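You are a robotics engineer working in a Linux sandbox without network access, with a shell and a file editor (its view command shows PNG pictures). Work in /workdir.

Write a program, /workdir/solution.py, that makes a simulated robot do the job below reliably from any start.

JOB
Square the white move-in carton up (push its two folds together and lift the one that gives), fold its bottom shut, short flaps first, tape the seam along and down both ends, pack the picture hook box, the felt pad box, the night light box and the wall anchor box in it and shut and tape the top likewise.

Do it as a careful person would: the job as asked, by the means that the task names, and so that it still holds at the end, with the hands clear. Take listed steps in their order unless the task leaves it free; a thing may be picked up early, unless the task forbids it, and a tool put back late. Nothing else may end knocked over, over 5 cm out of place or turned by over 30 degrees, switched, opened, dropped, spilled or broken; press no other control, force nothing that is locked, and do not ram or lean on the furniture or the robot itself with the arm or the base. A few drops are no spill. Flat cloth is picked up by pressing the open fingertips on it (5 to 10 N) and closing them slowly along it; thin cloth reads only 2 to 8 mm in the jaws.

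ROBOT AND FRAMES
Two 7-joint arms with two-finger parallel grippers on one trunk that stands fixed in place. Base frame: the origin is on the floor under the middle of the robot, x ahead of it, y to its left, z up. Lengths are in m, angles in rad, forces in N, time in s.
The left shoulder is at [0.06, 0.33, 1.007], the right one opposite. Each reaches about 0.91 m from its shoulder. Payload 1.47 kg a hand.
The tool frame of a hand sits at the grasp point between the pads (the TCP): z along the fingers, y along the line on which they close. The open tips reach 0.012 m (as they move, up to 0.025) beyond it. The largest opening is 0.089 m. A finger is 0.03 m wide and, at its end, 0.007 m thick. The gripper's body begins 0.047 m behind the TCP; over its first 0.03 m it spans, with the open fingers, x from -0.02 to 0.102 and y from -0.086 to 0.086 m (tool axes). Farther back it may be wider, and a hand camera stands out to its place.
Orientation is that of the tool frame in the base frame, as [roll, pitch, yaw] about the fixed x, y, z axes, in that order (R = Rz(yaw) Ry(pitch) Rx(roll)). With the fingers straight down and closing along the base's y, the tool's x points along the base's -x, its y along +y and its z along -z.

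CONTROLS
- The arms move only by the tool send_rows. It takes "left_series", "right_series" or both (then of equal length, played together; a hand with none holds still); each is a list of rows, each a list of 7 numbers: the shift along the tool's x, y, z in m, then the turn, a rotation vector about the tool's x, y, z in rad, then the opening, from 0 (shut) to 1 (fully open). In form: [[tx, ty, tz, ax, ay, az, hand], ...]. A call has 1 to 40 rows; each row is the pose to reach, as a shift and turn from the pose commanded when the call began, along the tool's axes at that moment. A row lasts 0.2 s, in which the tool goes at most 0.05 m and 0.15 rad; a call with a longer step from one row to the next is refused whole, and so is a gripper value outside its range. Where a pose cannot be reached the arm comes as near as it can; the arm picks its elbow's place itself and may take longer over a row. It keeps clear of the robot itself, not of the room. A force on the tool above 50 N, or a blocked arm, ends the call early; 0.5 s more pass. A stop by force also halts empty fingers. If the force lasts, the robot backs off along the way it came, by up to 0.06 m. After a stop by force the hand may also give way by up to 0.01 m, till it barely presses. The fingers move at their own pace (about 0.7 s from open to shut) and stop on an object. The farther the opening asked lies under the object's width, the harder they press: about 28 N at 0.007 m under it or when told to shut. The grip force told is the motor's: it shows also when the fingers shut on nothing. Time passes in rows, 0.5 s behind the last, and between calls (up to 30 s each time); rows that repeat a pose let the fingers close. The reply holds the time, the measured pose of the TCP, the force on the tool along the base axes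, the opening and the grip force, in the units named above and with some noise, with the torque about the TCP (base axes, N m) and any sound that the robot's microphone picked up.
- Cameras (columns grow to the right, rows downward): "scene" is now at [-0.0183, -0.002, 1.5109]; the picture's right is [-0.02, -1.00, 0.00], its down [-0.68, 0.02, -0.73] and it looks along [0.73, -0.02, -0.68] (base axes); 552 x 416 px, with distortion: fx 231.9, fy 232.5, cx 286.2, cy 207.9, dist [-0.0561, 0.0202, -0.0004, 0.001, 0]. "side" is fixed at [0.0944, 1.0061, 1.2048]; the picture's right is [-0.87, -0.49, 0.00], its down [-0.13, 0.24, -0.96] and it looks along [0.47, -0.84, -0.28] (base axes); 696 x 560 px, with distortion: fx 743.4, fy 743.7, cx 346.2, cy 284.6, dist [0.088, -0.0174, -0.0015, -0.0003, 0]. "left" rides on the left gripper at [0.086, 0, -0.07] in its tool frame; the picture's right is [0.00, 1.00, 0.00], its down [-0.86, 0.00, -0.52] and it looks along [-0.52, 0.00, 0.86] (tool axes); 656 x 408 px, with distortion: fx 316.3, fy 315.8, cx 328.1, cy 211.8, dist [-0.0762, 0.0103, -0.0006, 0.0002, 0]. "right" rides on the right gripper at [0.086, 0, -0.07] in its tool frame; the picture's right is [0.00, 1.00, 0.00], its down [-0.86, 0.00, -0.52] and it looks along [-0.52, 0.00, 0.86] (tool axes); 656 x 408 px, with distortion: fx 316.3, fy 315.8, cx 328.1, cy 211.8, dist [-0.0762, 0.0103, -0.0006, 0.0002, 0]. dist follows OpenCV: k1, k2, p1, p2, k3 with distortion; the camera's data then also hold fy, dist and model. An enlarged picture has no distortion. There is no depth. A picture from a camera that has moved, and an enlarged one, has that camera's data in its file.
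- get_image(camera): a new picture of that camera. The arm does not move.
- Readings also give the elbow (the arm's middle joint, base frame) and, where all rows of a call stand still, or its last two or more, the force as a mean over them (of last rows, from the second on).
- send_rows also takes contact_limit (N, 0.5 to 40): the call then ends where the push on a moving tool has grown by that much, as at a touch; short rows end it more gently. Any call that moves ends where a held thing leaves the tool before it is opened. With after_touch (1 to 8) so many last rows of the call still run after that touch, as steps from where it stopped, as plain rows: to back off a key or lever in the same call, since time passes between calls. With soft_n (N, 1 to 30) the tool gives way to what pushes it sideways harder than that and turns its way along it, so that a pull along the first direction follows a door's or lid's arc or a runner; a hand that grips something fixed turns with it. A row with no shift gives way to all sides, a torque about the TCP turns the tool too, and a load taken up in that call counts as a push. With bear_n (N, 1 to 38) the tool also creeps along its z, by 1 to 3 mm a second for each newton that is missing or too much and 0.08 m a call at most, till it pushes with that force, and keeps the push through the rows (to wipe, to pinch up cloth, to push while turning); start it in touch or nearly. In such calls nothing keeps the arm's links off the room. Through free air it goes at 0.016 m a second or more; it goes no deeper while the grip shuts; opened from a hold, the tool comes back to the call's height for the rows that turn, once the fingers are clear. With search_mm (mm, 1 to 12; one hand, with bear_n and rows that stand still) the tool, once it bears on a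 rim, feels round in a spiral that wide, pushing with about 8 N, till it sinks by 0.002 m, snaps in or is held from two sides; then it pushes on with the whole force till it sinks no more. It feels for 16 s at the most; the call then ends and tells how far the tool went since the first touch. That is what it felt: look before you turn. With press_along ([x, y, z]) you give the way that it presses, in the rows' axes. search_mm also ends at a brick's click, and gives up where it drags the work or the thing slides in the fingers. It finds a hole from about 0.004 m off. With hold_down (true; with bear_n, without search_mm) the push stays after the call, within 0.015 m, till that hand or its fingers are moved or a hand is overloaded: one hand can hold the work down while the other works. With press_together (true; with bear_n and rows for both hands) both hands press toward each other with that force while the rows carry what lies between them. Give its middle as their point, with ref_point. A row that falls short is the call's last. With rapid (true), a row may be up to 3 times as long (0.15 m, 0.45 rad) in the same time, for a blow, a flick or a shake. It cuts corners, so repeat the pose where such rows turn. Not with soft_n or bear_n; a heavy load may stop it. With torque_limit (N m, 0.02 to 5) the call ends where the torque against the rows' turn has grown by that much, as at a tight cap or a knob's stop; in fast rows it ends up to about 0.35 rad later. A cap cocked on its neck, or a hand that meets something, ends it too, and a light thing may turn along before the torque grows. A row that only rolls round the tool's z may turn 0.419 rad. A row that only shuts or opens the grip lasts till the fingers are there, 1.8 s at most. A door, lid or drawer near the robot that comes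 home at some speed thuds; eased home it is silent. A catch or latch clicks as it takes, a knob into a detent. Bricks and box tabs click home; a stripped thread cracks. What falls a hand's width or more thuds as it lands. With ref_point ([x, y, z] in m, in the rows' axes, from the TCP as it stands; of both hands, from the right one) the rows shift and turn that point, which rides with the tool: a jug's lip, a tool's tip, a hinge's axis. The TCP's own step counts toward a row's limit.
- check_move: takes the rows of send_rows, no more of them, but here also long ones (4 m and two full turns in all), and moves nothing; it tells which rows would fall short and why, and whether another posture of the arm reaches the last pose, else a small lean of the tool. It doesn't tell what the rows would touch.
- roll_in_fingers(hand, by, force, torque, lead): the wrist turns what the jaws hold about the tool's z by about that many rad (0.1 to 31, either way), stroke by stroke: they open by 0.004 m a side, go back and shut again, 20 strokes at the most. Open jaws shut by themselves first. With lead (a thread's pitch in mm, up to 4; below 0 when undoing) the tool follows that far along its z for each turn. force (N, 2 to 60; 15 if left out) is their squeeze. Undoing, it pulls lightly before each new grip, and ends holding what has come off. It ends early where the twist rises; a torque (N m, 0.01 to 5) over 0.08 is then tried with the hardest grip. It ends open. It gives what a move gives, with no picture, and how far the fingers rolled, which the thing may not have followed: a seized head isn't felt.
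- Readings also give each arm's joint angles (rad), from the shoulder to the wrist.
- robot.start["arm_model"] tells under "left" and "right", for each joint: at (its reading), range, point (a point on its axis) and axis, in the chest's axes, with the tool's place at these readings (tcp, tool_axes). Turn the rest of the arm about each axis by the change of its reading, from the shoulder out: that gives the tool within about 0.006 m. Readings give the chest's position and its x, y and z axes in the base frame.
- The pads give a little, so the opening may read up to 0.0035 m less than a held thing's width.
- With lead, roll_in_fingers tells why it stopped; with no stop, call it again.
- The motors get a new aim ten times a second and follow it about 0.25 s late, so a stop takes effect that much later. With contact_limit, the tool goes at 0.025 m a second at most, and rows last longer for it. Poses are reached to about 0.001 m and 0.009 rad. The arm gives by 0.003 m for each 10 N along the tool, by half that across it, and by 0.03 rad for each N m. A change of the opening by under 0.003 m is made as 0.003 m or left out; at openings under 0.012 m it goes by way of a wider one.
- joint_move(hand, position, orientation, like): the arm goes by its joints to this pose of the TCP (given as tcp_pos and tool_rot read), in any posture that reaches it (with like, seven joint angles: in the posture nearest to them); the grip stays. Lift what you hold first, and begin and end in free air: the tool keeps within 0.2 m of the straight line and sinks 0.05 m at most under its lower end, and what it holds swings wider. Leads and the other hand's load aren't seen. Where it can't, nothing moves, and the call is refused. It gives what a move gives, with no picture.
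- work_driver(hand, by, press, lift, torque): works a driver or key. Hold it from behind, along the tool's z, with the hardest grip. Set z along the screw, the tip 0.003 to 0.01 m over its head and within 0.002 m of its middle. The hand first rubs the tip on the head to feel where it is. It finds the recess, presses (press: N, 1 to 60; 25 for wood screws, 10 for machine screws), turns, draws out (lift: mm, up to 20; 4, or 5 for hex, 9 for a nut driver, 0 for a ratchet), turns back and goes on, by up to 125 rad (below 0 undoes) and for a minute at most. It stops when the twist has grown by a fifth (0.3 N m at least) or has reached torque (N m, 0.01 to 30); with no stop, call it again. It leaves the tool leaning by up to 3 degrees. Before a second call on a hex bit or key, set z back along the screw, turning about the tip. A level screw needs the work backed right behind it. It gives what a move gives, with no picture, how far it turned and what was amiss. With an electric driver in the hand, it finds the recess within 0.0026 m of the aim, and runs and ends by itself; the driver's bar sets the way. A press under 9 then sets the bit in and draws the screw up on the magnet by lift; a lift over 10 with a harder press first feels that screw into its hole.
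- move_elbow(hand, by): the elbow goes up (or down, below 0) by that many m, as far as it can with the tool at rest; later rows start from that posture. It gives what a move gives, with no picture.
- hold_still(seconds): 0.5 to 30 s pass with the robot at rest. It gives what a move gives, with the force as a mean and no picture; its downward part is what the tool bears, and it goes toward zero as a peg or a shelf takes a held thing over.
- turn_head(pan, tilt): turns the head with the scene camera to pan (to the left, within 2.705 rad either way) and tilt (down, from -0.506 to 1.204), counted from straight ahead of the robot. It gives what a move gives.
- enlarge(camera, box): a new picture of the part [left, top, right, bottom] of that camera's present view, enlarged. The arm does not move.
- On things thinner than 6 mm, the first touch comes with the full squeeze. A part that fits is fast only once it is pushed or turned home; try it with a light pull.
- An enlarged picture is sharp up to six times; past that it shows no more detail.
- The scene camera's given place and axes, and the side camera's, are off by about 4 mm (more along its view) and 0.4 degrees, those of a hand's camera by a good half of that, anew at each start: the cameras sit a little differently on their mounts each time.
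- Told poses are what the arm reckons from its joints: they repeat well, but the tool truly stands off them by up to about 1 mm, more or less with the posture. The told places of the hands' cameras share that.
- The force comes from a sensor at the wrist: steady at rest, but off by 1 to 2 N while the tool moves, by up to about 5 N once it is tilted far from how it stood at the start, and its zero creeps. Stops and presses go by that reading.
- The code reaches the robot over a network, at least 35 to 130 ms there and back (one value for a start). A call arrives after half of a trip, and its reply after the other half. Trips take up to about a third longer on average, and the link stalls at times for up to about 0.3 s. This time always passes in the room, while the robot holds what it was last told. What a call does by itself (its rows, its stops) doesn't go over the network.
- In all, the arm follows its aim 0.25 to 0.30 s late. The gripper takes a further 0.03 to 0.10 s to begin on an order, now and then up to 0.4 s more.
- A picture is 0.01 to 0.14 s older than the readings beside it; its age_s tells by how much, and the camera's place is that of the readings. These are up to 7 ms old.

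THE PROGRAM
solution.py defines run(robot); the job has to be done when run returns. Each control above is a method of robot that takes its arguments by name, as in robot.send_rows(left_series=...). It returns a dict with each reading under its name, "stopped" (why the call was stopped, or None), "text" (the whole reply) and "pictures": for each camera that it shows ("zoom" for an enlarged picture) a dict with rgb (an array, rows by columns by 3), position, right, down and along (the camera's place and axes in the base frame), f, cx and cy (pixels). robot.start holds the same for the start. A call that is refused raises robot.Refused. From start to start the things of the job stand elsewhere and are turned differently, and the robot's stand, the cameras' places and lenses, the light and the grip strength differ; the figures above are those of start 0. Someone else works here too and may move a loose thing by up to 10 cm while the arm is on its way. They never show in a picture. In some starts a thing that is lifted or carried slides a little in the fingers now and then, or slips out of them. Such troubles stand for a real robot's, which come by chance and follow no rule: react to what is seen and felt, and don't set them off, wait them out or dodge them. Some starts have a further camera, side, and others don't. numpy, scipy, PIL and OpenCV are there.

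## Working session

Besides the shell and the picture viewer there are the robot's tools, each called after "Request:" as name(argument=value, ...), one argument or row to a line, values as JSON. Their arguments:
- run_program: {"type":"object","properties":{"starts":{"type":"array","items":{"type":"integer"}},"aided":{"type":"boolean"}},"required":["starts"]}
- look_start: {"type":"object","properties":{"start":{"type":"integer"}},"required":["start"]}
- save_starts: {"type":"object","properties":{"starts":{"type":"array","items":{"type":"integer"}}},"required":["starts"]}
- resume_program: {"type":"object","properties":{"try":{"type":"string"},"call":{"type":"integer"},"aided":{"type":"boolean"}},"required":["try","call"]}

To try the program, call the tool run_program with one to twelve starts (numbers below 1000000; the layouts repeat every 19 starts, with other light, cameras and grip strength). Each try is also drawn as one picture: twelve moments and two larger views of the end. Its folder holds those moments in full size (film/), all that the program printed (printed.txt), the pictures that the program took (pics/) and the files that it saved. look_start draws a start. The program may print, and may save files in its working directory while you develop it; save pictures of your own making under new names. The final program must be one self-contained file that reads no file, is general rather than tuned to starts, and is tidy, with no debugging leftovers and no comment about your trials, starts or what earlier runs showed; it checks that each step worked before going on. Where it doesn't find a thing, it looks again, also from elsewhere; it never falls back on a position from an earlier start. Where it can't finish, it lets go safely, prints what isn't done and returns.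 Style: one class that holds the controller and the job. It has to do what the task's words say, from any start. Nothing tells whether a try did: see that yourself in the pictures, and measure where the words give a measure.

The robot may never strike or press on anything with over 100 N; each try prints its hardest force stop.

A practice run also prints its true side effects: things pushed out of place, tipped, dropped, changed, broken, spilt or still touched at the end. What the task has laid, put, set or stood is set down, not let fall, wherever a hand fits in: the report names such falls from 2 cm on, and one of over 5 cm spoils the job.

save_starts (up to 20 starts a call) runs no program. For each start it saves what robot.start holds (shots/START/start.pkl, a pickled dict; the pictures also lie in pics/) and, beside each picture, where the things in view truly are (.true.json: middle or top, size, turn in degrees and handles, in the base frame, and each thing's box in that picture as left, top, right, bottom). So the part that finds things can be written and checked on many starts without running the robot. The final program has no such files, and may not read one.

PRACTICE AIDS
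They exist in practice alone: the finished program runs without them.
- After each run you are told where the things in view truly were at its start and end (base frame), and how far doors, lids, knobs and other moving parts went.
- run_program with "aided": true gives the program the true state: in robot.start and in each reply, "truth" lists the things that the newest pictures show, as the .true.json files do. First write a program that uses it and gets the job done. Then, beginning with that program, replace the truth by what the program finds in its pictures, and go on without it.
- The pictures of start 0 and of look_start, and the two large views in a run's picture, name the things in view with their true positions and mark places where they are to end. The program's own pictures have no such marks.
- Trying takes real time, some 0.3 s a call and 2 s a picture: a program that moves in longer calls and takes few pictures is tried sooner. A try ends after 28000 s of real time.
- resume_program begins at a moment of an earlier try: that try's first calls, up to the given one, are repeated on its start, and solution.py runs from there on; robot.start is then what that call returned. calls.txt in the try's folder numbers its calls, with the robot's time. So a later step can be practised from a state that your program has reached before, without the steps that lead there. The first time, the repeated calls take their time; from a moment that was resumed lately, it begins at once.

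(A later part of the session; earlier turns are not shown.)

```bash
cd /workdir; cat src/a_head.py
```

```text
"""Square up a flat carton, tape its bottom, pack four small boxes and tape its top."""
import contextlib
import math
import re
from collections import namedtuple
from functools import partial

import cv2
import numpy as np
from scipy.optimize import least_squares
from scipy.spatial.transform import Rotation

HANDS = ("left", "right")
SIDES = {"left": 1, "right": -1}
UP = np.array([0.0, 0.0, 1.0])
AHEAD = np.array([1.0, 0.0, 0.0])
TABLE = 0.74
LEFT_HALF, RIGHT_HALF = np.array([0.68, 0.14, TABLE]), np.array([0.68, -0.48, TABLE])

# The carton: walls between their creases, card and flaps.
LENGTH, WIDTH, HEIGHT, CARD, FLAP = 0.22, 0.15, 0.102, 0.0035, 0.075
SHORT_HINGE = HEIGHT / 2 - 0.004          # above the walls' middle
SHEAR = 2                                 # degrees by which the creases spring back with the short flaps folded in
FLAT = (LENGTH + WIDTH, HEIGHT + 2 * FLAP)
FLAT_TOP = TABLE + 0.008
ON_FLAPS = TABLE + FLAP + HEIGHT / 2      # height of the walls' middle, bottom up
ON_END = TABLE + (LENGTH + CARD) / 2      # the same, standing on an end
UPRIGHT = TABLE + (HEIGHT + CARD) / 2     # the same, standing on its bottom

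# How its upper flaps may stand: the left, the near, the right and the far one, in degrees inward.
ALL_UP, LONG_UP, SHORT_UP = (0, 0, 0, 0), (0, None, 0, None), (None, 0, None, 0)
FAR_UP, AJAR, SHUT = (None, None, None, 0), (45, None, 45, None), (None,) * 4
SHORT_SPRUNG = ((None, 55, None, 0), (None, 55, None, 55))
SPREAD = {"left": -35, "right": -85}      # beyond where the long flaps rest while the carton is packed

# The boxes in packing order, with the colours of their lids. They go into two stacks across the seam.
Box = namedtuple("Box", "name length width height label stripe")
BOXES = (
    Box("picture hook box", 0.082, 0.052, 0.034, "yellow", "black"),
    Box("felt pad box", 0.084, 0.048, 0.028, "green", "white"),
    Box("night light box", 0.078, 0.056, 0.038, "azure", "yellow"),
    Box("wall anchor box", 0.080, 0.050, 0.033, "red", "white"),
)
BOARD = TABLE + 0.009                     # what they lie on at first
FLOOR = TABLE + 0.009                     # of the upright carton
STACKS = ((0.032, 26), (-0.043, 0))       # near edge along the seam, and the lean that clears the end wall
BOX_PITCH = 20                            # of the fingers, which keeps the camera above the carton's rim

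# The tape gun lying on its side; x runs from the middle of its roll toward its tip.
GUN = namedtuple("Tool", "name")("tape gun")
GUN_GRIP = np.array([-0.083, -0.0255, TABLE + 0.036])
GUN_RIM = np.array([0.106, -0.064, TABLE + 0.001])   # what it leans on when it is tilted
GUN_BUTT = np.array([-0.1885, -0.0255, TABLE + 0.029])
ROLLER = np.array([0.108, -0.0595, TABLE + 0.030])
ROLLER_RADIUS = 0.0125
HUB_RADIUS, ROLL_RADIUS, ROLL_TOP = 0.0365, 0.054, TABLE + 0.055
TAPE_ENDS = {ON_FLAPS: 0.066, UPRIGHT: 0.050}        # how far the roller goes down an end wall
NEAR_LEAN = 63                            # of the gun at the near wall, which it then meets almost end on

OPEN = 0.089
FAST, EASY, SLOW = 0.04, 0.012, 0.004     # metres a row
SHOULDERS = {"left": np.array([0.06, 0.33, 1.007]), "right": np.array([0.06, -0.33, 1.007])}
PARKED = {"left": np.array([0.38, 0.64, 1.08]), "right": np.array([0.38, -0.64, 1.08])}
LEAST_TWIST = {"left": -225.0, "right": -170.0}
HAND_CORNERS = np.array([(x, y * side, z) for side in (-1, 1) for x, y, z in (
    (0.0, 0.09, -0.055), (0.108, 0.02, -0.068), (-0.058, 0.02, -0.122), (-0.038, 0.051, -0.15))])
SIGHT_DOUBT = np.array([0.006] * 3 + [0.007] * 3)    # of the scene camera's place and axes

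MAP_CORNER, MAP_CELL, MAP_SHAPE = np.array([0.25, -0.9]), 0.004, (220, 380)

Pose = namedtuple("Pose", "at axes gap", defaults=(None,))
Place = namedtuple("Place", "x y yaw")
Shape = namedtuple("Shape", "base rise flaps", defaults=((),))


class Trouble(Exception):
    """A step has not worked."""


class OutOfReach(Trouble):
    """An arm has fallen short of its pose."""


def sin(degrees):
    return math.sin(math.radians(degrees))


def cos(degrees):
    return math.cos(math.radians(degrees))


def wrap(degrees, period=360.0):
    return (degrees + period / 2) % period - period / 2


def unit(vector):
    return np.asarray(vector, float) / np.linalg.norm(vector)


def heading(degrees):
    return np.array([cos(degrees), sin(degrees), 0.0])


def bearing(vector):
    return math.degrees(math.atan2(vector[1], vector[0]))


def point(place, along=0.0, across=0.0, z=0.0):
    """A point given in the frame of a thing on the table; z is its height above the floor."""
    c, s = cos(place.yaw), sin(place.yaw)
    return np.array([place.x + along * c - across * s, place.y + along * s + across * c, z])


def between(start, end, share):
    return Place(*(a + (b - a) * share for a, b in zip(start, end)))


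def apart(one, other):
    return math.hypot(one.x - other.x, one.y - other.y)


def frame(z, x):
    """Tool axes with the fingers along z and the camera toward x."""
    z = unit(z)
    x = unit(x - z * (x @ z))
    y = np.array([z[1] * x[2] - z[2] * x[1], z[2] * x[0] - z[0] * x[2], z[0] * x[1] - z[1] * x[0]])
    return np.column_stack([x, y, z])


def leaning(toward, degrees, camera):
    """Tool axes with the fingers down and the wrist leaning toward a direction."""
    return frame(-UP * cos(degrees) - toward * sin(degrees), camera)


def finger_reach(gap):
    """How far the fingertips stand beyond the TCP at this opening."""
    return math.sqrt(0.055 ** 2 - (gap / 2 - 0.009) ** 2) - 0.0298


def tips_at(at, axes, gap=0.0):
    """The pose that has the middle between the fingertips at this point."""
    return Pose(at - axes[:, 2] * finger_reach(gap), axes, gap)


def touching(at, normal, axes, gap=0.0):
    """The pose whose fingertips just touch the face that has this point and normal."""
    depth = 0.014 * abs(axes[:, 0] @ normal) + (gap / 2 + 0.007) * abs(axes[:, 1] @ normal)
    return tips_at(at + normal * depth, axes, gap)


def shifted(pose, by):
    return pose._replace(at=pose.at + by)


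def joined(outer, inner):
    """A pose that is given in the frame of another, in the frame that holds that one."""
    return Pose(outer.at + outer.axes @ inner.at, outer.axes @ inner.axes, inner.gap)


def inverse(pose):
    return Pose(-pose.axes.T @ pose.at, pose.axes.T, pose.gap)


def crosswise(place):
    """The direction across a thing that points away from the robot."""
    return heading(wrap(place.yaw + 90, 180))


def lying_pose(place, z=0.0):
    return Pose(point(place, z=z), frame(UP, heading(place.yaw)))


def swing_twist(axes):
    """Split tool axes into the tilt from straight down and the camera's heading."""
    z = axes[:, 2]
    level = math.hypot(z[0], z[1])
    swing = np.array([z[1], -z[0], 0.0]) * (math.atan2(level, -z[2]) / max(level, 1e-9))
    return swing, bearing(Rotation.from_rotvec(-swing).apply(axes[:, 0]))


def from_swing_twist(swing, twist):
    return Rotation.from_rotvec(swing).as_matrix() @ frame(-UP, heading(twist))


def turn_between(one, other):
    return Rotation.from_matrix(one.T @ other).as_rotvec()


def spare_reach(hand, pose):
    """How far the wrist stays inside the range of its arm, neither stretched nor folded."""
    z = pose.axes[:, 2]
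    offset = pose.at - 0.247 * z - SHOULDERS[hand]
    axial = offset @ z
    span = np.hypot(axial, np.sqrt(np.maximum((offset ** 2).sum(-1) - axial ** 2, 0.0)) - 0.076)
    return np.minimum(0.645 - span, span - 0.125)


def within_reach(hand, pose, spare=0.012):
    """A pose in free air, drawn toward the shoulder as far as the arm needs."""
    back = unit((SHOULDERS[hand] - pose.at) * [1, 1, 0])
    for distance in np.arange(0.0, 0.2, 0.002):
        if spare_reach(hand, shifted(pose, back * distance)) > spare:
            return shifted(pose, back * distance)
    return pose


def spare_room(carton, pose):
    """How far a hand stays from the upright carton and its spread flaps."""
    corners = pose.at + HAND_CORNERS @ pose.axes.T
    along, across = local(carton, corners)
    side = WIDTH / 2 + np.interp(corners[:, 2], [UPRIGHT + HEIGHT / 2, UPRIGHT + HEIGHT / 2 + FLAP], [0.003, 0.035])
    return np.max([abs(along) - LENGTH / 2, abs(across) - side, corners[:, 2] - TABLE - HEIGHT - FLAP], axis=0).min()


def corrected(picture, error):
    """The picture with its camera shifted and turned."""
    turn = Rotation.from_rotvec(error[3:])
    return dict(picture, position=picture["position"] + error[:3],
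                **{key: turn.apply(picture[key]) for key in ("right", "down", "along")})


def project(picture, points):
    """Pixels (column, row) of points in the base frame."""
    offset = np.asarray(points, float) - np.asarray(picture["position"])
    depth = np.maximum(offset @ np.asarray(picture["along"]), 1e-3)
    x = np.clip(offset @ np.asarray(picture["right"]) / depth, -2.0, 2.0)
    y = np.clip(offset @ np.asarray(picture["down"]) / depth, -2.0, 2.0)
    if picture.get("dist") is not None:
        k1, k2, p1, p2, k3 = picture["dist"]
        r = x * x + y * y
        bulge = 1 + r * (k1 + r * (k2 + r * k3))
        x, y = (x * bulge + 2 * p1 * x * y + p2 * (r + 2 * x * x),
                y * bulge + 2 * p2 * x * y + p1 * (r + 2 * y * y))
    return np.stack([picture["cx"] + picture["f"] * x,
                     picture["cy"] + (picture.get("fy") or picture["f"]) * y], -1)


def sight_lines(picture, pixels):
    """The directions in which the camera sees these pixels."""
    lens = np.array([[picture["f"], 0, picture["cx"]],
                     [0, picture.get("fy") or picture["f"], picture["cy"]],
                     [0, 0, 1]])
    level = cv2.undistortPoints(np.float64(pixels)[:, None], lens, np.float64(picture.get("dist", np.zeros(5))))[:, 0]
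    return picture["along"] + level @ np.array([picture["right"], picture["down"]])


def sample(image, pixels, border=cv2.BORDER_REPLICATE):
    pixels = np.atleast_2d(pixels).astype(np.float32)
    grid = pixels if pixels.ndim == 3 else pixels[None]
    values = cv2.remap(image, grid[..., 0], grid[..., 1], cv2.INTER_LINEAR, borderMode=border)
    return values if pixels.ndim == 3 else values[0]


def placed(place, points):
    """Points of a thing's own frame in the base frame."""
    c, s = cos(place.yaw), sin(place.yaw)
    return np.asarray(points) @ np.array([[c, s, 0], [-s, c, 0], [0, 0, 1]]) + [place.x, place.y, 0]


def local(place, points):
    """Points of the base frame along and across a thing."""
    offset = points - point(place)
    return offset @ heading(place.yaw), offset @ heading(place.yaw + 90)


def lattice(xs, ys, z):
    x, y = np.meshgrid(xs, ys, indexing="ij")
    return np.stack([x, y, np.full_like(x, z)], -1)


def patch(back, front, right, left):
    """Points that fill a rectangle in a thing's own frame."""
    along, across = (np.linspace(a, b, 2 + int((b - a) / 0.03)) for a, b in ((back, front), (right, left)))
    return lattice(along, across, 0.0).reshape(-1, 3)


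MAP = lattice(*(MAP_CORNER[i] + MAP_CELL * np.arange(MAP_SHAPE[i]) for i in range(2)), 0.0)


def plan_view(picture, z):
    """The picture as a map of the level plane at height z; black where it is not seen."""
    return sample(picture["rgb"], project(picture, MAP + z * UP), cv2.BORDER_CONSTANT)


def colours(rgb):
    """Masks of the colours that tell the things apart."""
    r, g, b = np.moveaxis(np.log(rgb.astype(np.float32) + 8), -1, 0)
    seen = rgb.max(-1) > 0
    return {
        "blue": (b - r > 0.22) & (b - g > 0.05),
        "azure": (b - r > 0.6) & (b - g > 0.22) & (b > math.log(90)),
        "white": (abs(b - r) < 0.22) & (abs(g - r) < 0.15) & (g > math.log(105)),
        "red": (r - g > 0.6) & (g - b < 0.25),
        "orange": (r - b > 0.75) & (g - b > 0.3) & (r - g > 0.28),
        "yellow": (g - b > 0.6) & (r - g < 0.28),
        "green": (g - r > 0.22) & (g - b > 0.1),
        "black": seen & (rgb.max(-1) < 75),
        "seen": seen,
    }


def best_match(layers, stencil, radius, yaws):
    """Place and score of the best match of a stencil, which gives one weight map a layer."""
    cells = np.arange(-round(radius / MAP_CELL), round(radius / MAP_CELL) + 1) * MAP_CELL
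    x, y = np.meshgrid(cells, cells, indexing="ij")
    best = (-np.inf, None)
    for yaw in yaws:
        weights = stencil(x * cos(yaw) + y * sin(yaw), y * cos(yaw) - x * sin(yaw))
        shares = [cv2.filter2D(layer.astype(np.float32), -1, np.float32(weight / weight.sum()),
                               borderType=cv2.BORDER_CONSTANT) for layer, weight in zip(layers, weights)]
        score = np.prod(np.maximum(shares, 0.0), axis=0) ** (1 / len(layers))
        cell = np.unravel_index(score.argmax(), score.shape)
        if score[cell] > best[0]:
            best = (float(score[cell]), Place(*(MAP_CORNER + MAP_CELL * np.array(cell)), float(yaw)))
    return best[1], best[0]


def outline(corners, closed=True):
    corners = [np.asarray(corner, float) for corner in corners]
    return list(zip(corners, corners[1:] + corners[:1] * closed))


def rectangle(length, width, z):
    return outline([(a * length / 2, b * width / 2, z) for a, b in ((1, 1), (-1, 1), (-1, -1), (1, -1))])


def circle(radius, z):
    return outline([heading(angle) * radius + UP * z for angle in range(0, 360, 15)])


FLAT_EDGES = rectangle(*FLAT, FLAT_TOP)
GUN_EDGES = circle(ROLL_RADIUS, ROLL_TOP) + circle(HUB_RADIUS, ROLL_TOP) + [
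    (np.array([-0.185, side, z]), np.array([-0.065, side, z]))
    for side, z in ((-0.0375, TABLE + 0.04), (-0.0135, TABLE + 0.02))]
HUB_SPOKES = np.array([np.outer(np.arange(0.02, 0.06, 0.0002), heading(angle)) + ROLL_TOP * UP
                       for angle in range(0, 360, 2)])
GUN_PADS = Pose(GUN_GRIP, frame(heading(90), AHEAD))


def on_gun(pitch):
    """The hand on the gun's handle, in the gun's frame."""
    return Pose(GUN_GRIP, leaning(-AHEAD, pitch, AHEAD), 0.0)


def slipped(hold, along, turn, aside=0.0):
    """A hold on the gun after that has slid along the pads and turned between them (in rad)."""
    pads = joined(GUN_PADS, inverse(lying_pose(Place(along, 0.0, math.degrees(turn)), aside)))
    return joined(pads, joined(inverse(GUN_PADS), hold))


def upright_hold(gun):
    """The most upright hold that is in reach: it leaves the wrist most room at the carton's near wall."""
    holds = [on_gun(pitch) for pitch in range(0, 36, 5)]
    return next((hold for hold in holds if spare_reach("right", joined(lying_pose(gun), hold)) > 0.012), holds[-1])


def block(length, width, height, foot=TABLE):
    return Shape(np.array([corner for corner, _ in rectangle(length, width, foot)]), UP * height)


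def tube(angle):
    """The carton on its side with its end walls raised by this angle, in the frame of the flat."""
    fold = np.array([-FLAT[0] / 2, -FLAT[1] / 2, TABLE + CARD / 2])
    wall = np.array([WIDTH * cos(angle), 0.0, WIDTH * sin(angle) + CARD])
    return Shape(fold + [0 * AHEAD, LENGTH * AHEAD, LENGTH * AHEAD + wall, wall], np.array([0.0, FLAT[1], 0.0]))


def standing(middle, angles, shear=SHEAR):
    """The carton with its walls' middle at this height and those upper flaps that have an angle."""
    base, rise, _ = block(LENGTH + CARD, WIDTH + CARD, middle + HEIGHT / 2 - TABLE)
    base[:, 0] += base[:, 1] * sin(shear if middle == ON_FLAPS else -shear)
    flaps = [(a + 0.005 * unit(b - a), b - 0.005 * unit(b - a),
              FLAP * (UP * cos(angle) - unit((a + b) * [1, 1, 0]) * sin(angle)))
             for (a, b), angle in zip(outline(base + rise), angles) if angle is not None]
    return Shape(base, rise, flaps)


ENDWISE = Shape(block(HEIGHT + FLAP, WIDTH + CARD, 0.0).base - FLAP / 2 * AHEAD, (LENGTH + CARD) * UP)


def seen_edges(picture, place, shape):
    """The edges of those faces of a prism that look toward the camera, and the outlines of its flaps."""
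    def keyed(lines):
        return {tuple(np.round(a + b, 4)): (a, b) for a, b in lines}

    base, rise, flaps = shape
    eye = np.array([*local(place, np.asarray(picture["position"])), picture["position"][2]])
    edges = {}
    for face in [base, base + rise] + [np.array([a, b, b + rise, a + rise]) for a, b in outline(base)]:
        normal = unit(np.cross(face[1] - face[0], face[2] - face[1]))
        normal *= np.sign(normal @ (face.mean(0) - base.mean(0) - rise / 2))
        if normal @ unit(eye - face.mean(0)) > 0.08:
            edges.update(keyed(outline(face)))
    for a, b, flap in flaps:
        edges.pop(*keyed([(a, b)]), None)
        edges.update(keyed(outline([a, a + flap, b + flap, b], closed=False)))
    return list(edges.values())


def fit_edges(picture, edges, guess, shift, turn):
    """Slide and turn a thing's edges onto those in the picture: its place and the share that is seen."""
    points, directions = [], []
    spacing = sum(np.linalg.norm(b - a) for a, b in edges) / 130
    for a, b in edges:
        count = max(1, round(np.linalg.norm(b - a) / spacing))
        points += [a + (b - a) * (i + 0.5) / count for i in range(count)]
        directions += [unit(b - a)] * count
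    points, directions = np.array(points), np.array(directions)
    size = np.sqrt((points[:, :2] ** 2).sum(1).mean())
    metres = np.linalg.norm(placed(guess, points.mean(0)) - picture["position"]) / picture["f"]
    image = np.log(picture["rgb"].astype(np.float32) + 25)

    def contrast(view, place, offsets, across):
        pixels = project(picture, placed(place, points)[None] + offsets[:, None])
        tangent = project(picture, placed(place, points + 0.001 * directions)) - project(picture, placed(place, points))
        normal = tangent[:, ::-1] * [1, -1] * across / (np.linalg.norm(tangent, axis=1, keepdims=True) + 1e-9)
        jump = np.linalg.norm(sample(view, pixels + normal) - sample(view, pixels - normal), axis=-1)
        return jump / (jump + 0.25)

    step = max(min(shift / 5, size / 22), 0.8 * metres)
    leads = [guess]
    while True:
        across = max(1.2, step / metres)
        view = cv2.GaussianBlur(image, (0, 0), 0.6 * across)
        span = np.arange(-round(shift / step), round(shift / step) + 1) * step
        offsets = lattice(span, span, 0.0).reshape(-1, 3)
        yaw_step = math.degrees(step / size)
        found = []
        for lead in leads:
            for k in range(-round(turn / yaw_step), round(turn / yaw_step) + 1):
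                turned = lead._replace(yaw=lead.yaw + k * yaw_step)
                scores = contrast(view, turned, offsets, across).mean(1)
                found += [(scores[i], Place(turned.x + offsets[i, 0], turned.y + offsets[i, 1], turned.yaw))
                          for i in np.argsort(scores)[-12:]]
        leads = []
        for _, place in sorted(found, reverse=True):
            if len(leads) < 4 and all(apart(place, other) + size * abs(math.radians(place.yaw - other.yaw))
                                      > 2.5 * step for other in leads):
                leads.append(place)
        if step < 0.6 * metres:
            seen = contrast(view, leads[0], np.zeros((1, 3)), 1.5) > 0.25
            return leads[0], float(seen.mean())
        shift, turn, step = step, yaw_step * (turn > 0), step / 2
```

```bash
cd /workdir; cat src/c_see.py
```

```text
    # Looking

    def picture(self, control, **arguments):
        picture = dict(next(iter(self.call(control, **arguments)["pictures"].values())))
        return corrected(picture, self.sight_error) if arguments["camera"] == "scene" else picture

    def correct_sight(self, seen, true):
        """Correct the scene camera by a point that it has seen and a hand camera has measured from nearby."""
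        def misfit(error):
            camera = corrected(self.overview, error - self.sight_error)
            misses = [(project(camera, spot) - pixel) / 0.35 for pixel, spot in self.sightings]
            return np.hstack([*misses, error / SIGHT_DOUBT])

        self.sightings.append((project(self.overview, seen), true))
        error = least_squares(misfit, self.sight_error).x
        self.overview, self.sight_error = corrected(self.overview, error - self.sight_error), error

    def look_around(self):
        self.overview = self.picture("get_image", camera="scene")
        return self.overview

    def look_at(self, spot, radius):
        """An enlarged picture of the scene camera."""
        rows, columns = self.overview["rgb"].shape[:2]
        half = self.overview["f"] * radius / ((spot - self.overview["position"]) @ self.overview["along"])
        half = np.minimum([half, half * rows / columns], [columns / 2, rows / 2])
        middle = np.clip(project(self.overview, spot), half, [columns, rows] - half)
        return self.picture("enlarge", camera="scene", box=[int(v) for v in (*(middle - half), *(middle + half))])

    def views(self, hand, spot):
        """Pictures of the table: from the head, first round this spot, and then from a hand held over it."""
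        yield self.look_at(spot, 0.4)
        self.park(*HANDS)
        yield self.look_around()
        for half in (LEFT_HALF, RIGHT_HALF):
            yield self.look_at(half, 0.45)
        self.travel({hand: Pose(np.array([0.45, spot[1], 1.1]), leaning(-AHEAD, 45, AHEAD), OPEN)}, 1.06)
        picture = self.picture("get_image", camera=hand)
        self.park(hand)
        yield picture

    def find_flat(self):
        """The flat carton; its yaw points from the fold that stays down to the fold that lifts."""
        def stencil(along, across):
            outside = np.maximum(abs(along) - FLAT[0] / 2, abs(across) - FLAT[1] / 2)
            return outside < 0, (outside >= 0) & (outside < 0.02)

        for view in self.views("right", (LEFT_HALF + 2 * RIGHT_HALF) / 3):
            masks = colours(plan_view(view, FLAT_TOP))
            rough, score = best_match([masks["white"], masks["blue"]], stencil, 0.26, range(-180, 0, 4))
            if score < 0.7:
                continue
            picture = self.look_at(point(rough, z=FLAT_TOP), 0.32)
            flat, seen = fit_edges(picture, FLAT_EDGES, rough, 0.02, 5)
            if seen < 0.6:
                continue
            grey = picture["rgb"].mean(-1).astype(np.float32)
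            slots = []
            for side in (-1, 1):
                strip = lattice(side * (LENGTH - WIDTH) / 2 + np.linspace(-0.008, 0.008, 17),
                                np.r_[-0.115:-0.06:0.005, 0.065:0.12:0.005], FLAT_TOP)
                shade = np.median(sample(grey, project(picture, placed(flat, strip))), axis=1)
                slots.append(shade.min() / shade.max())
            return flat if slots[0] < slots[1] else flat._replace(yaw=flat.yaw + 180)
        raise Trouble("the flat carton is not to be seen")

    def fit_flat(self, guess):
        """The flat carton where it should be, or else wherever it has got to."""
        picture = self.look_at(point(guess, z=FLAT_TOP), 0.32)
        flat, seen = fit_edges(picture, FLAT_EDGES, guess, 0.025, 6)
        return flat if seen > 0.6 else self.find_flat()

    def look_at_shape(self, place, shape, margin):
        corners = placed(place, np.vstack(seen_edges(self.overview, place, shape)))
        return self.look_at((corners.min(0) + corners.max(0)) / 2, 0.24 + margin)

    def find_shape(self, shapes):
        """Which of these shapes the carton has, and its place: near the last, or wherever it has got to."""
        fits, guess = [], self.carton
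        for shift, turn, handicap in ((0.02, 8, 0.0), (0.12, 24, 0.08)):
            picture = self.look_at_shape(guess, list(shapes.values())[len(shapes) // 2], shift)
            for name, shape in shapes.items():
                place, seen = fit_edges(picture, seen_edges(picture, guess, shape), guess, shift, turn)
                fits.append((seen - handicap, name, place))
            seen, name, place = max(fits, key=lambda fit: fit[0])
            if seen > 0.8:
                break
        if seen < 0.58:
            raise Trouble("the carton does not stand as it should")
        self.carton, self.shape = place, shapes[name]
        return name

    def glimpse(self, shape, shift, turn):
        """The place of the carton while the hands hide a part of it, or None."""
        picture = self.look_at_shape(self.carton, shape, 0.75 * shift)
        place, seen = fit_edges(picture, seen_edges(picture, self.carton, shape), self.carton, shift, turn)
        return place if seen > 0.4 else None

    def stays_put(self):
        place = self.glimpse(self.shape, 0.11, 0)
        return place is not None and apart(place, self.carton) < 0.006

    def find_tube(self):
        """Look at the carton on its side; returns how far its end walls are raised."""
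        return self.find_shape({angle: tube(angle) for angle in (2, 15, 30, 45, 60, 72, 82, 90, 98, 106)})

    def find_carton(self, middle, *flaps, shears=(SHEAR,)):
        """Look where the standing carton is now; its upper flaps stand at one of these sets of angles."""
        self.flaps, _ = self.find_shape({(angles, shear): standing(middle, angles, shear)
                                         for angles in flaps for shear in shears})
        return self.carton

    def find_open_tube(self):
        return self.find_carton(ON_FLAPS, ALL_UP, shears=range(-12, 13, 4))

    def find_box(self, box):
        """A box by the colours of its lid, wherever it lies outside the carton."""
        def stencil(along, across):
            outside = np.maximum(abs(along) - box.length / 2, abs(across) - box.width / 2)
            stripe = across > 0.27 * box.width
            return (outside < 0) & ~stripe, (outside < 0) & stripe, (outside > 0.004) & (outside < 0.016)

        def match(picture):
            masks = colours(plan_view(picture, BOARD + box.height))
            along, across = local(self.carton, MAP)
            label = masks[box.label] & ((abs(along) > LENGTH / 2) | (abs(across) > WIDTH / 2))
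            return best_match([label, masks[box.stripe], ~label], stencil, 0.07, range(-180, 180, 6))

        for view in self.views("left", LEFT_HALF):
            rough, score = match(view)
            if score > 0.35:
                picture = self.look_at(point(rough, z=BOARD + box.height), 0.15)
                rough, score = match(picture)
                place, seen = max((self.fit_box(picture, box, rough._replace(yaw=rough.yaw + turn), 0.026)
                                   for turn in (0, 90)), key=lambda fit: fit[1])
                if score > 0.5 and seen > 0.7:
                    return place
        raise Trouble(f"the {box.name} is not to be seen")

    @staticmethod
    def fit_box(picture, box, guess, shift):
        shapes = [block(box.length, box.width, box.height, foot) for foot in (BOARD, TABLE)]
        return max((fit_edges(picture, seen_edges(picture, guess, shape), guess, shift, 12) for shape in shapes),
                   key=lambda fit: fit[1])

    def find_gun(self):
        """The middle of the gun's roll, and the way that its tip points."""
        def stencil(along, across):
            radius = np.hypot(along, across)
            handle = (abs(along + 0.125) < 0.055) & (abs(across - GUN_GRIP[1]) < 0.012)
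            return radius < 0.03, (radius > 0.038) & (radius < 0.052), handle

        for view in self.views("right", RIGHT_HALF):
            masks = colours(plan_view(view, TABLE + 0.05))
            rough, score = best_match([masks["red"], masks["orange"], masks["red"]], stencil, 0.2, range(-180, 180, 6))
            gun = self.fit_gun(rough) if score > 0.6 else None
            if gun:
                return gun
        raise Trouble("the tape gun is not to be seen")

    def fit_gun(self, guess):
        gun, seen = fit_edges(self.look_at(point(guess, -0.05, z=TABLE + 0.04), 0.2), GUN_EDGES, guess, 0.015, 8)
        return gun if seen > 0.55 else None

    def find_slip(self):
        """How the held gun lies between the pads, by the dark groove round its hub in the hand camera's picture."""
        def misfit(slip):
            to_gun = joined(slipped(self.first_hold, *slip), inverse(self.pose("right")))
            eye, ways = to_gun.at + to_gun.axes @ picture["position"], lines @ to_gun.axes.T
            return np.linalg.norm(eye[:2] + ways[:, :2] * (ROLL_TOP - eye[2]) / ways[:, 2:], axis=1) - HUB_RADIUS

        picture = self.picture("get_image", camera="right")
        shade = np.log(cv2.blur(np.float32(picture["rgb"][..., 1]), (5, 5)) + 8)
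        grooves = cv2.morphologyEx(shade, cv2.MORPH_BLACKHAT, np.ones((21, 21), np.uint8))
        gun = joined(self.pose("right"), inverse(self.gun_hold))
        spokes = project(picture, gun.at + HUB_SPOKES @ gun.axes.T)
        depths = sample(grooves, spokes, cv2.BORDER_CONSTANT)
        rim = spokes[np.arange(len(spokes)), depths.argmax(1)][depths.max(1) > 0.2]
        if len(rim) > 30:
            lines = sight_lines(picture, rim)
            fit = least_squares(misfit, np.zeros(3), loss="soft_l1", f_scale=0.0003)
            if np.mean(abs(fit.fun) < 0.001) > 0.6 and abs(fit.x[2]) < 0.008:
                return fit.x[:2]
        raise Trouble("the tape gun hangs askew in the hand")

    def check_hold(self):
        """Allow for how far the gun has slid and turned between the pads; returns whether that is little."""
        slip = self.find_slip() - self.first_slip
        self.gun_hold = slipped(self.first_hold, *slip)
        return abs(slip[0]) < 0.012 and abs(slip[1]) < 0.15

    def map_table(self, flat=None):
        """Chart the table's front edge and how far each spot lies from anything but the flat carton."""
        view = plan_view(self.look_around(), TABLE)
        masks = colours(view)
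        bare = masks["blue"] & ~masks["azure"]
        if flat:
            light = np.where(bare, view[..., 2], 0)[:, abs(MAP[0, :, 1] + 0.15) < 0.4]
            rows = np.percentile(light, 70, axis=1)
            self.table_edge = MAP[np.argmax(rows > 0.75 * np.median(light[light > 0])), 0, 0]
            along, across = local(flat, MAP)
            bare |= (abs(along) < FLAT[0] / 2 + 0.014) & (abs(across) < FLAT[1] / 2 + 0.014)
        taken = ~bare & (MAP[..., 0] > self.table_edge + 0.015)
        taken = cv2.morphologyEx(np.uint8(taken), cv2.MORPH_OPEN, np.ones((8, 8), np.uint8))
        along, across = local(self.gun, MAP)
        taken[np.hypot(along, across) < 0.056] = 1
        taken[(along > -0.19) & (along < 0.12) & (abs(across - GUN_GRIP[1]) < 0.015)] = 1
        self.clearance = MAP_CELL * (cv2.distanceTransform(1 - taken, cv2.DIST_L2, 5)
                                     - cv2.distanceTransform(taken, cv2.DIST_L2, 5))

    def room(self, points):
        """How far the nearest of each set of points stays from other things."""
        return sample(self.clearance, ((points[..., :2] - MAP_CORNER) / MAP_CELL)[..., ::-1]).min(-1)

    def best_spot(self, wish, yaws, zones, foot, poses, swept=None, butt=None):
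        """The place near wish with room in its zones, the table under its foot and its poses in reach.

        The points of swept need room on the way there, and the point butt keeps off the right shoulder.
        """
        grid = lattice(wish.x % 0.01 + np.arange(0.42, 0.76, 0.01), wish.y + np.arange(-0.25, 0.25, 0.01), 0.0)
        grid, best = grid.reshape(-1, 3), (-np.inf, wish)
        for yaw in yaws:
            origin = Place(0.0, 0.0, yaw)
            margins = [self.room(grid[:, None] + placed(origin, zones)),
                       grid[:, 0] + placed(origin, foot)[:, 0].min() - self.table_edge]
            margins += [spare_reach(hand, shifted(pose, grid)) for hand, pose in poses(origin)]
            for share in (0.25, 0.5, 0.75) if swept is not None else ():
                passing = grid[:, None] * share + placed(between(wish, origin, share), swept)
                margins.append(self.room(passing) + 0.012)
            if butt is not None:
                margins.append(np.linalg.norm(grid + placed(origin, butt) - SHOULDERS["right"], axis=1) - 0.17)
            score = (np.minimum(np.min(margins, axis=0), 0.015) * 30 + np.minimum(margins, 0.03).sum(0)
                     - np.linalg.norm(grid - point(wish), axis=1) - 0.002 * abs(yaw - wish.yaw))
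            if score.max() > best[0]:
                best = (score.max(), Place(*grid[score.argmax(), :2], yaw))
        return best[1]
```

```bash
cd /workdir; sed -n 1,330p src/d_job.py
```

```text
    # Squaring the carton up

    def survey(self):
        self.park(*HANDS, height=1.0)
        self.call("turn_head", pan=-0.12, tilt=0.87)
        self.look_around()
        self.carton = self.calibrate(self.find_flat())
        self.gun = self.find_gun()
        self.gun_hold = upright_hold(self.gun)
        self.map_table(self.carton)

    def calibrate(self, flat):
        """Correct the scene camera by the hand camera's nearer view of the flat carton."""
        for _ in range(3):
            self.travel({"right": Pose(point(flat, z=0.98) - 0.05 * AHEAD, leaning(-AHEAD, 20, AHEAD), OPEN)}, 1.0)
            near, seen = fit_edges(self.picture("get_image", camera="right"), FLAT_EDGES, flat, 0.035, 4)
            self.park("right", height=1.0)
            before, flat = flat, self.fit_flat(flat)
            if seen > 0.6 and apart(flat, before) < 0.004:
                self.correct_sight(point(flat, z=FLAT_TOP), point(near, z=FLAT_TOP))
                return near
        raise Trouble("the cameras do not agree on the flat carton")

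    def hover(self, stances, height, find):
        """Look at the carton, bring the hands to their stances over it and see that it is still there."""
        before, loaded = None, {hand: self.aim[hand] for hand in HANDS if self.held[hand]}
        for _ in range(4):
            self.park(*(hand for hand in HANDS if hand not in loaded), height=height)
            place = find()
            self.travel(stances(place), height)
            if self.stays_put() or (before and apart(before, place) < 0.004):
                return place
            before = place
            if loaded:
                self.travel(loaded, height)
        raise Trouble("the carton does not stay in its place")

    @staticmethod
    def squaring_hands(flat):
        """The hand that stops the one fold and the hand that lifts the other."""
        return HANDS if sin(flat.yaw) < 0 else HANDS[::-1]

    @staticmethod
    def stopping(flat, angle, squeeze):
        """Shut fingers against the fold that stays down; they lean away as the wall comes up."""
        way = heading(flat.yaw)
        lean, rise = np.interp(angle, [45, 75, 100], [15, 42, 50]), np.interp(angle, [45, 80, 100], [0, 0.032, 0.045])
        edge = point(flat, -FLAT[0] / 2, z=TABLE + CARD + rise) - 0.02 * crosswise(flat)
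        edge += way * (squeeze + rise * math.tan(math.radians(90 - max(angle, 45))))
        return tips_at(edge - 0.007 * (way * cos(lean) + UP * sin(lean)), leaning(-way, lean, crosswise(flat)))

    @staticmethod
    def lifting(flat, angle, squeeze):
        """Open fingers astride the fold that gives, on its arc."""
        way, gap, lean = heading(flat.yaw), 0.05, 20
        fold = point(flat, (LENGTH - WIDTH) / 2 + WIDTH * cos(angle), z=TABLE + CARD + WIDTH * sin(angle))
        drop = np.interp(angle, [25, 70, 85, 100], [-0.0008, 0.0135, 0.0135, 0.017])
        slope = min(sin(lean) / cos(lean), cos(angle) / sin(angle))
        edge = fold - 0.02 * crosswise(flat) - UP * drop + way * (CARD * sin(angle) - max(drop, 0.0) * slope)
        edge -= squeeze * (way * cos(min(angle, 45)) + UP * sin(min(angle, 45)) * (angle > 10))
        return tips_at(edge - (way * cos(lean) - UP * sin(lean)) * gap / 2, leaning(way, lean, crosswise(flat)), gap)

    @staticmethod
    def dragging(flat, height):
        """Both open fingertips over the level part of the top layer, so that they hold its turn."""
        return tips_at(point(flat, 0.025, z=FLAT_TOP + height), leaning(-crosswise(flat), 8, crosswise(flat)), OPEN)

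    def flat_spot(self, flat):
        """Where the flat carton leaves room for a hand at each fold."""
        stop, lifter = self.squaring_hands(flat)
        body = patch(-FLAT[0] / 2, FLAT[0] / 2, -FLAT[1] / 2, FLAT[1] / 2)
        near = 0.02 * np.sign(sin(flat.yaw))
        zones = np.vstack([body, patch(-FLAT[0] / 2 - 0.04, -FLAT[0] / 2, -FLAT[1] / 2, FLAT[1] / 2),
                           patch(FLAT[0] / 2, FLAT[0] / 2 + 0.065, near - 0.02, near + 0.02)])

        def poses(place):
            return [(stop, self.stopping(place, 2, -0.015)), (lifter, self.lifting(place, 2, -0.015)),
                    (lifter, self.lifting(place, 110, 0.0)), (lifter, self.lifting(place, 133, 0.0)),
                    *self.clamp(self.lying(place), LENGTH, TABLE + 0.1, 60 if stop == "left" else -30).items()]

        foot = patch(-FLAT[0] / 2 - 0.02, 0.1, -0.05, 0.05)
        return self.best_spot(flat, [flat.yaw], zones, foot, poses, body)

    def make_room(self):
        """Press on the flat carton and slide it clear of its neighbours."""
        for near_enough in (0.012, 0.012, 0.022, 0.022, 0.032):
            spot = self.flat_spot(self.carton)
            if apart(self.carton, spot) < near_enough:
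                return
            self.travel({"right": self.dragging(self.carton, 0.1)}, 0.95)
            flat = self.fit_flat(self.carton)
            if apart(flat, self.carton) < 0.02:
                self.go("right", self.dragging(flat, 0.015))
                self.tare("right")
                if not self.touch("right", -0.03 * UP):
                    raise Trouble("the flat carton is not under the hand")
                self.hold_down("right", 7.0, give=0.0004)
                self.nudge("right", point(spot) - point(flat))
                self.nudge("right", 0.02 * UP)
                flat = flat._replace(x=spot.x, y=spot.y)
            self.park("right", height=0.95)
            self.carton = self.fit_flat(flat)
        raise Trouble("the flat carton does not slide clear")

    def square_up(self):
        """Square the carton, and again from where it has sunk to if it does not stay up."""
        for _ in range(4):
            angle = self.find_tube()
            if angle > 70:
                self.bottom_near = self.squaring_hands(self.carton)[0] == "left"
                return
            if angle == 2:
                self.carton = self.fit_flat(self.carton)
                self.make_room()
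            self.lift_fold(self.carton, angle)
        raise Trouble("the carton does not stay square")

    def lift_fold(self, flat, start):
        """Push the folds together, lift the one that gives and bend the creases past square."""
        stop, lifter = self.squaring_hands(flat)
        way = heading(flat.yaw)
        stances = {stop: self.stopping(flat, 2, -0.014), lifter: self.lifting(flat, 2, -0.014)}
        self.travel({hand: shifted(pose, 0.17 * UP) for hand, pose in stances.items()}, 0.96)
        if start == 2 and apart(self.fit_flat(flat), flat) > 0.008:
            raise Trouble("the flat carton has been moved")
        self.move({hand: [shifted(pose, 0.008 * UP)] for hand, pose in stances.items()})
        self.tare(*HANDS)
        errors = {}
        for hand, pose in stances.items():
            self.touch(hand, -0.022 * UP)
            error = self.pose(hand).at[2] - touching(TABLE * UP, UP, pose.axes, pose.gap).at[2]
            errors[hand] = UP * error * (abs(error) < 0.003)
            self.nudge(hand, 0.003 * UP)

        def play(steps, speed):
            """Steps are the lifter's angle, the stop's angle and the squeeze; returns the push on the fold."""
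            self.move({stop: [shifted(self.stopping(flat, at, squeeze), errors[stop]) for _, at, squeeze in steps],
                       lifter: [shifted(self.lifting(flat, at, squeeze), errors[lifter]) for at, _, squeeze in steps]},
                      speed)
            return -self.force(lifter) @ way

        angle = max(start, 30)
        play([(start, start, squeeze) for squeeze in (-0.014, 0.0, 0.007)], SLOW)
        push = play([(at, at, 0.007) for at in np.linspace(start, angle, 15)], EASY)
        while start == 2:       # It rises as one plate, under a growing push, until its creases give.
            angle += 5
            before, push = push, play([(angle, min(angle, 45), 0.007)], EASY)
            if push < before + 0.8:
                break
            if push > 32 or angle > 55:
                play([(at, min(at, 45), 0.007) for at in np.linspace(angle, 2, 15)] + [(2, 2, -0.014)], EASY)
                raise Trouble("the fold does not give")
        play([(at, at, np.interp(at, [angle, angle + 15], [0.007, 0.0])) for at in np.linspace(angle, 103, 18)], EASY)
        arc = [within_reach(lifter, self.lifting(flat, at, 0.0), 0.005) for at in (96, 106, 111, 118, 125, 131, 135)]
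        retreat = [self.aim[stop]]
        while len(retreat) < len(arc):
            retreat.append(within_reach(stop, shifted(retreat[-1], (UP - way) * 0.04)))
        self.move({stop: retreat[1:], lifter: arc[1:]}, EASY)
        self.wait(12)
        self.go(lifter, *arc[::-1], shifted(self.lifting(flat, 88, -0.01), 0.04 * UP), speed=EASY)
        self.nudge(lifter, 0.06 * UP + 0.12 * way, FAST)

    # Turning it over

    @staticmethod
    def lying(flat, angle=90):
        """The middle of the squared carton, with its yaw from left to right."""
        return Place(*point(flat, (cos(angle) - 1) * WIDTH / 2)[:2], wrap(flat.yaw + 90, 180) - 90)

    @staticmethod
    def clamp(place, span, z, pitch, squeeze=0.0):
        """The hands on two opposite walls: the left is a pivot, the right's two fingers do the turning."""
        way = heading(place.yaw)
        wrist = UP * cos(pitch) - heading(place.yaw + 90) * sin(pitch)
        pivot, turner = leaning(-way, 28, -way), frame(-way * sin(26) - wrist * cos(26), way)
        middle, half = point(place, z=z), (span + 2 * CARD) / 2 - squeeze
        return {"left": tips_at(middle - way * half + 0.012 * pivot[:, 0], pivot),
                "right": tips_at(middle + way * half + 0.012 * turner[:, 0], turner, 0.06)}

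    def roll(self, find, end, span, heights, pitches):
        """Clamp the carton between the hands, lift it, give it a quarter turn and set it down."""
        def play(steps, speed):
            poses = [self.clamp(place, span, z, pitch, squeeze) for place, z, pitch, squeeze in steps]
            self.move({hand: [pose[hand] for pose in poses] for hand in HANDS}, speed)

        def clamped():
            return min(abs(self.force(hand) @ heading(start.yaw)) for hand in HANDS) > 4.0

        (low, high, rest), (first, last) = heights, pitches
        start = self.hover(lambda place: self.clamp(place, span, low + 0.17, np.clip(first, 0, 45), -0.035),
                           low + 0.19, find)
        astride = self.clamp(start, span, low + 0.1, first, -0.03)
        self.move({hand: [within_reach(hand, astride[hand])] for hand in HANDS})
        play([(start, low, first, -0.025)], FAST)
        self.tare(*HANDS)
        play([(start, low, first, 0.008)], 0.006)
        if not clamped():
            raise Trouble("the carton is not between the hands")
        play([(start, high, first, 0.008)] + [(between(start, end, share), high, first + (last - first) * share, 0.008)
                                              for share in np.linspace(0, 1, 10)[1:]], 0.02)
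        if not clamped():
            raise Trouble("the carton has left the hands")
        play([(end, rest + 0.01, last, 0.008)], EASY)
        play([(end, rest, last, 0.008), (end, rest, last, -0.004), (end, rest, last, -0.025)], SLOW)
        above = self.clamp(end, span, rest + 0.17, np.clip(last, 0, 45), -0.04)
        self.move({hand: [shifted(self.aim[hand], 0.03 * UP), within_reach(hand, above[hand])] for hand in HANDS})

    def taping_needs(self, place, middle):
        """The poses of the taping that stretch and fold the arms the most."""
        top = middle + HEIGHT / 2
        beside = shifted(self.taping(place, 0.144, TABLE + 0.055, 0), 0.11 * heading(place.yaw - 90))
        return [("left", self.holding_strip(place, top)), ("left", self.holding_seam(place, top)), ("right", beside),
                ("right", self.taping(place, 0.138, top - 0.05, 0)),
                ("right", self.taping(place, -0.135, top, NEAR_LEAN))]

    def work_spot(self, middle):
        """Where both hands can shut and tape the carton whose walls have their middle at this height.

        The best place for the taping alone, close to that, is noted as well.
        """
        def needs(place):
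            needed = [*self.taping_needs(place, middle), ("left", self.folding_long("left", place, middle, 85)),
                      *self.clamp(place._replace(yaw=place.yaw - 90), WIDTH, middle, -30).items()]
            if middle == UPRIGHT:
                return needed + [("left", self.packing(place, box, *step))
                                 for box in BOXES[:2] for step in ((0.0,), (0.175, 12))]
            return needed + [("left", self.beside_long("left", place, middle)),
                             *((hand, self.folding_short(hand, place, middle, angle))
                               for hand in HANDS for angle in (0, 110))]

        foot = patch(-LENGTH / 2, LENGTH / 2, -WIDTH / 2, WIDTH / 2)
        hands = (patch(-0.08, 0.08, 0.0, WIDTH / 2 + 0.055) if middle == UPRIGHT
                 else patch(-0.03, 0.03, -WIDTH / 2 - 0.055, WIDTH / 2 + 0.055))
        taping = np.vstack([foot, patch(0.0, LENGTH / 2 + 0.09, -0.03, 0.03)])
        gun = joined(self.taping(Place(0.0, 0.0, 0.0), -0.135, middle + HEIGHT / 2, NEAR_LEAN), inverse(self.gun_hold))
        search = partial(self.best_spot, yaws=range(-22, 3, 4), foot=foot * 0.85, butt=gun.at + gun.axes @ GUN_BUTT)
        spot = search(Place(0.63, -0.15, -14), zones=np.vstack([taping, hands]), poses=needs)
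        self.taping_spot = search(spot, zones=taping, poses=partial(self.taping_needs, middle=middle))
        return spot

    @staticmethod
    def pinching(hand, place, middle, depth, gap, angle=0.0):
        """A hand astride the rim of the long flap on its side, which is bent outward by this angle."""
        way, outward = heading(place.yaw), heading(place.yaw + 90) * SIDES[hand]
        flap, skew = UP * cos(angle) + outward * sin(angle), 0.45 if hand == "left" else 0.0
        hinge = point(place, z=middle + HEIGHT / 2) + outward * WIDTH / 2
        return tips_at(hinge + flap * (FLAP - depth), frame(way * skew - flap, way), gap)

    def stand_up(self):
        """Roll the squared carton onto its top flaps."""
        def find():
            angle = self.find_tube()
            return self.lying(self.carton, angle)

        def poses(place):
            return [*self.clamp(place, LENGTH, ON_FLAPS + 0.035, 30 - first).items(),
                    ("right", self.pinching("right", place, ON_FLAPS, 0.0, 0.0))]

        spot, first = self.work_spot(ON_FLAPS), 60 if self.bottom_near else -30
        zones = np.array([heading(angle) * 0.135 for angle in range(0, 360, 15)])
        foot = patch(-LENGTH / 2, LENGTH / 2, -WIDTH / 2, WIDTH / 2)
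        end = self.best_spot(spot._replace(yaw=-80), range(-100, -69, 5), zones, foot, poses)
        self.roll(find, end, LENGTH, (TABLE + (WIDTH + CARD) / 2, 0.902, ON_FLAPS), (first, 30 - first))
        self.carton = end

    def swing_round(self):
        """Take the carton by a flap and slide it round until its seam points at the robot."""
        def pinching(place, depth, gap):
            return self.pinching("right", place, ON_FLAPS, depth, gap)

        spot = self.work_spot(ON_FLAPS)
        for _ in range(3):
            start = self.hover(lambda place: {"right": pinching(place, -0.03, 0.04)}, 1.05, self.find_open_tube)
            self.go("right", pinching(start, -0.02, 0.04), pinching(start, 0.025, 0.04), speed=EASY)
            if self.grip("right", 0.0) > 0.002:
                self.go("right", *(pinching(between(start, spot, share), 0.025, 0.0)
                                   for share in np.linspace(0, 1, 9)[1:]), speed=0.008, turn=0.05)
                self.carton = spot
            self.grip("right", 0.03)
            self.nudge("right", 0.06 * UP)
            self.park("right")
            self.find_open_tube()
            if apart(self.carton, spot) < 0.02 and abs(self.carton.yaw - spot.yaw) < 5:
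                return
        raise Trouble("the carton does not slide round")

    def turn_upright(self):
        """Two quarter turns, by way of standing on an end."""
        def find():
            self.find_shape({self.middle: standing(ON_FLAPS, SHUT) if self.middle == ON_FLAPS else ENDWISE})
            return self.carton._replace(yaw=self.carton.yaw - 90)

        spot = self.work_spot(UPRIGHT)
        for low, high, rest in ((ON_FLAPS, 0.92, ON_END), (ON_END, 0.878, UPRIGHT)):
            if self.middle == low:
                self.roll(find, spot._replace(yaw=spot.yaw - 90), WIDTH, (low, high, rest), (60, -30))
                self.middle, self.carton = rest, spot

    # Folding the flaps

    @staticmethod
    def on_flap(hinge, outward, angle, radius, off, axes, side=1):
        """Shut fingers on the outer face (side -1: the inner) of a flap that is folded in by this angle."""
        normal = (outward * cos(angle) + UP * sin(angle)) * side
        return touching(hinge + radius * (UP * cos(angle) - outward * sin(angle)) + normal * (CARD / 2 + off),
                        normal, axes)

    def folding_short(self, hand, place, middle, angle, radius=0.05, off=0.0):
        """The right hand takes the far short flap, the left hand the near one."""
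        sign, leans = (1, [-0.25, 0.03, 0.03]) if hand == "right" else (-1, [0.35, 0.35, 0.1])
        lean = np.interp(angle, [20, 80, 150], leans)
        outward = heading(place.yaw) * sign
        axes = frame(-UP - outward * lean + heading(place.yaw + 90) * sign * 0.13, outward)
        hinge = point(place, sign * LENGTH / 2, 0.0, middle + SHORT_HINGE)
        return self.on_flap(hinge, outward, angle, radius, off, axes)

    def folding_long(self, hand, place, middle, angle, radius=0.05, off=0.0, along=0.0):
        lean, back = (26.5, 0.4) if hand == "left" else (np.clip(12 - angle, 26.5, 45), 0.0)
        outward = heading(place.yaw + 90) * SIDES[hand]
        hinge = point(place, along, SIDES[hand] * WIDTH / 2, middle + HEIGHT / 2)
        axes = frame(-UP * cos(lean) - outward * sin(lean) + back * heading(place.yaw), outward)
        return self.on_flap(hinge, outward, angle, radius, off, axes)

    def beside_long(self, hand, place, middle, height=0.0):
        """A hand outside the long flap on its side, however far that is spread."""
        step = (0, 0.03, 0.075) if middle == ON_FLAPS else (SPREAD[hand], 0.1 if hand == "right" else 0.07, 0.01)
        return shifted(self.folding_long(hand, place, middle, *step), height * UP)

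    @staticmethod
```

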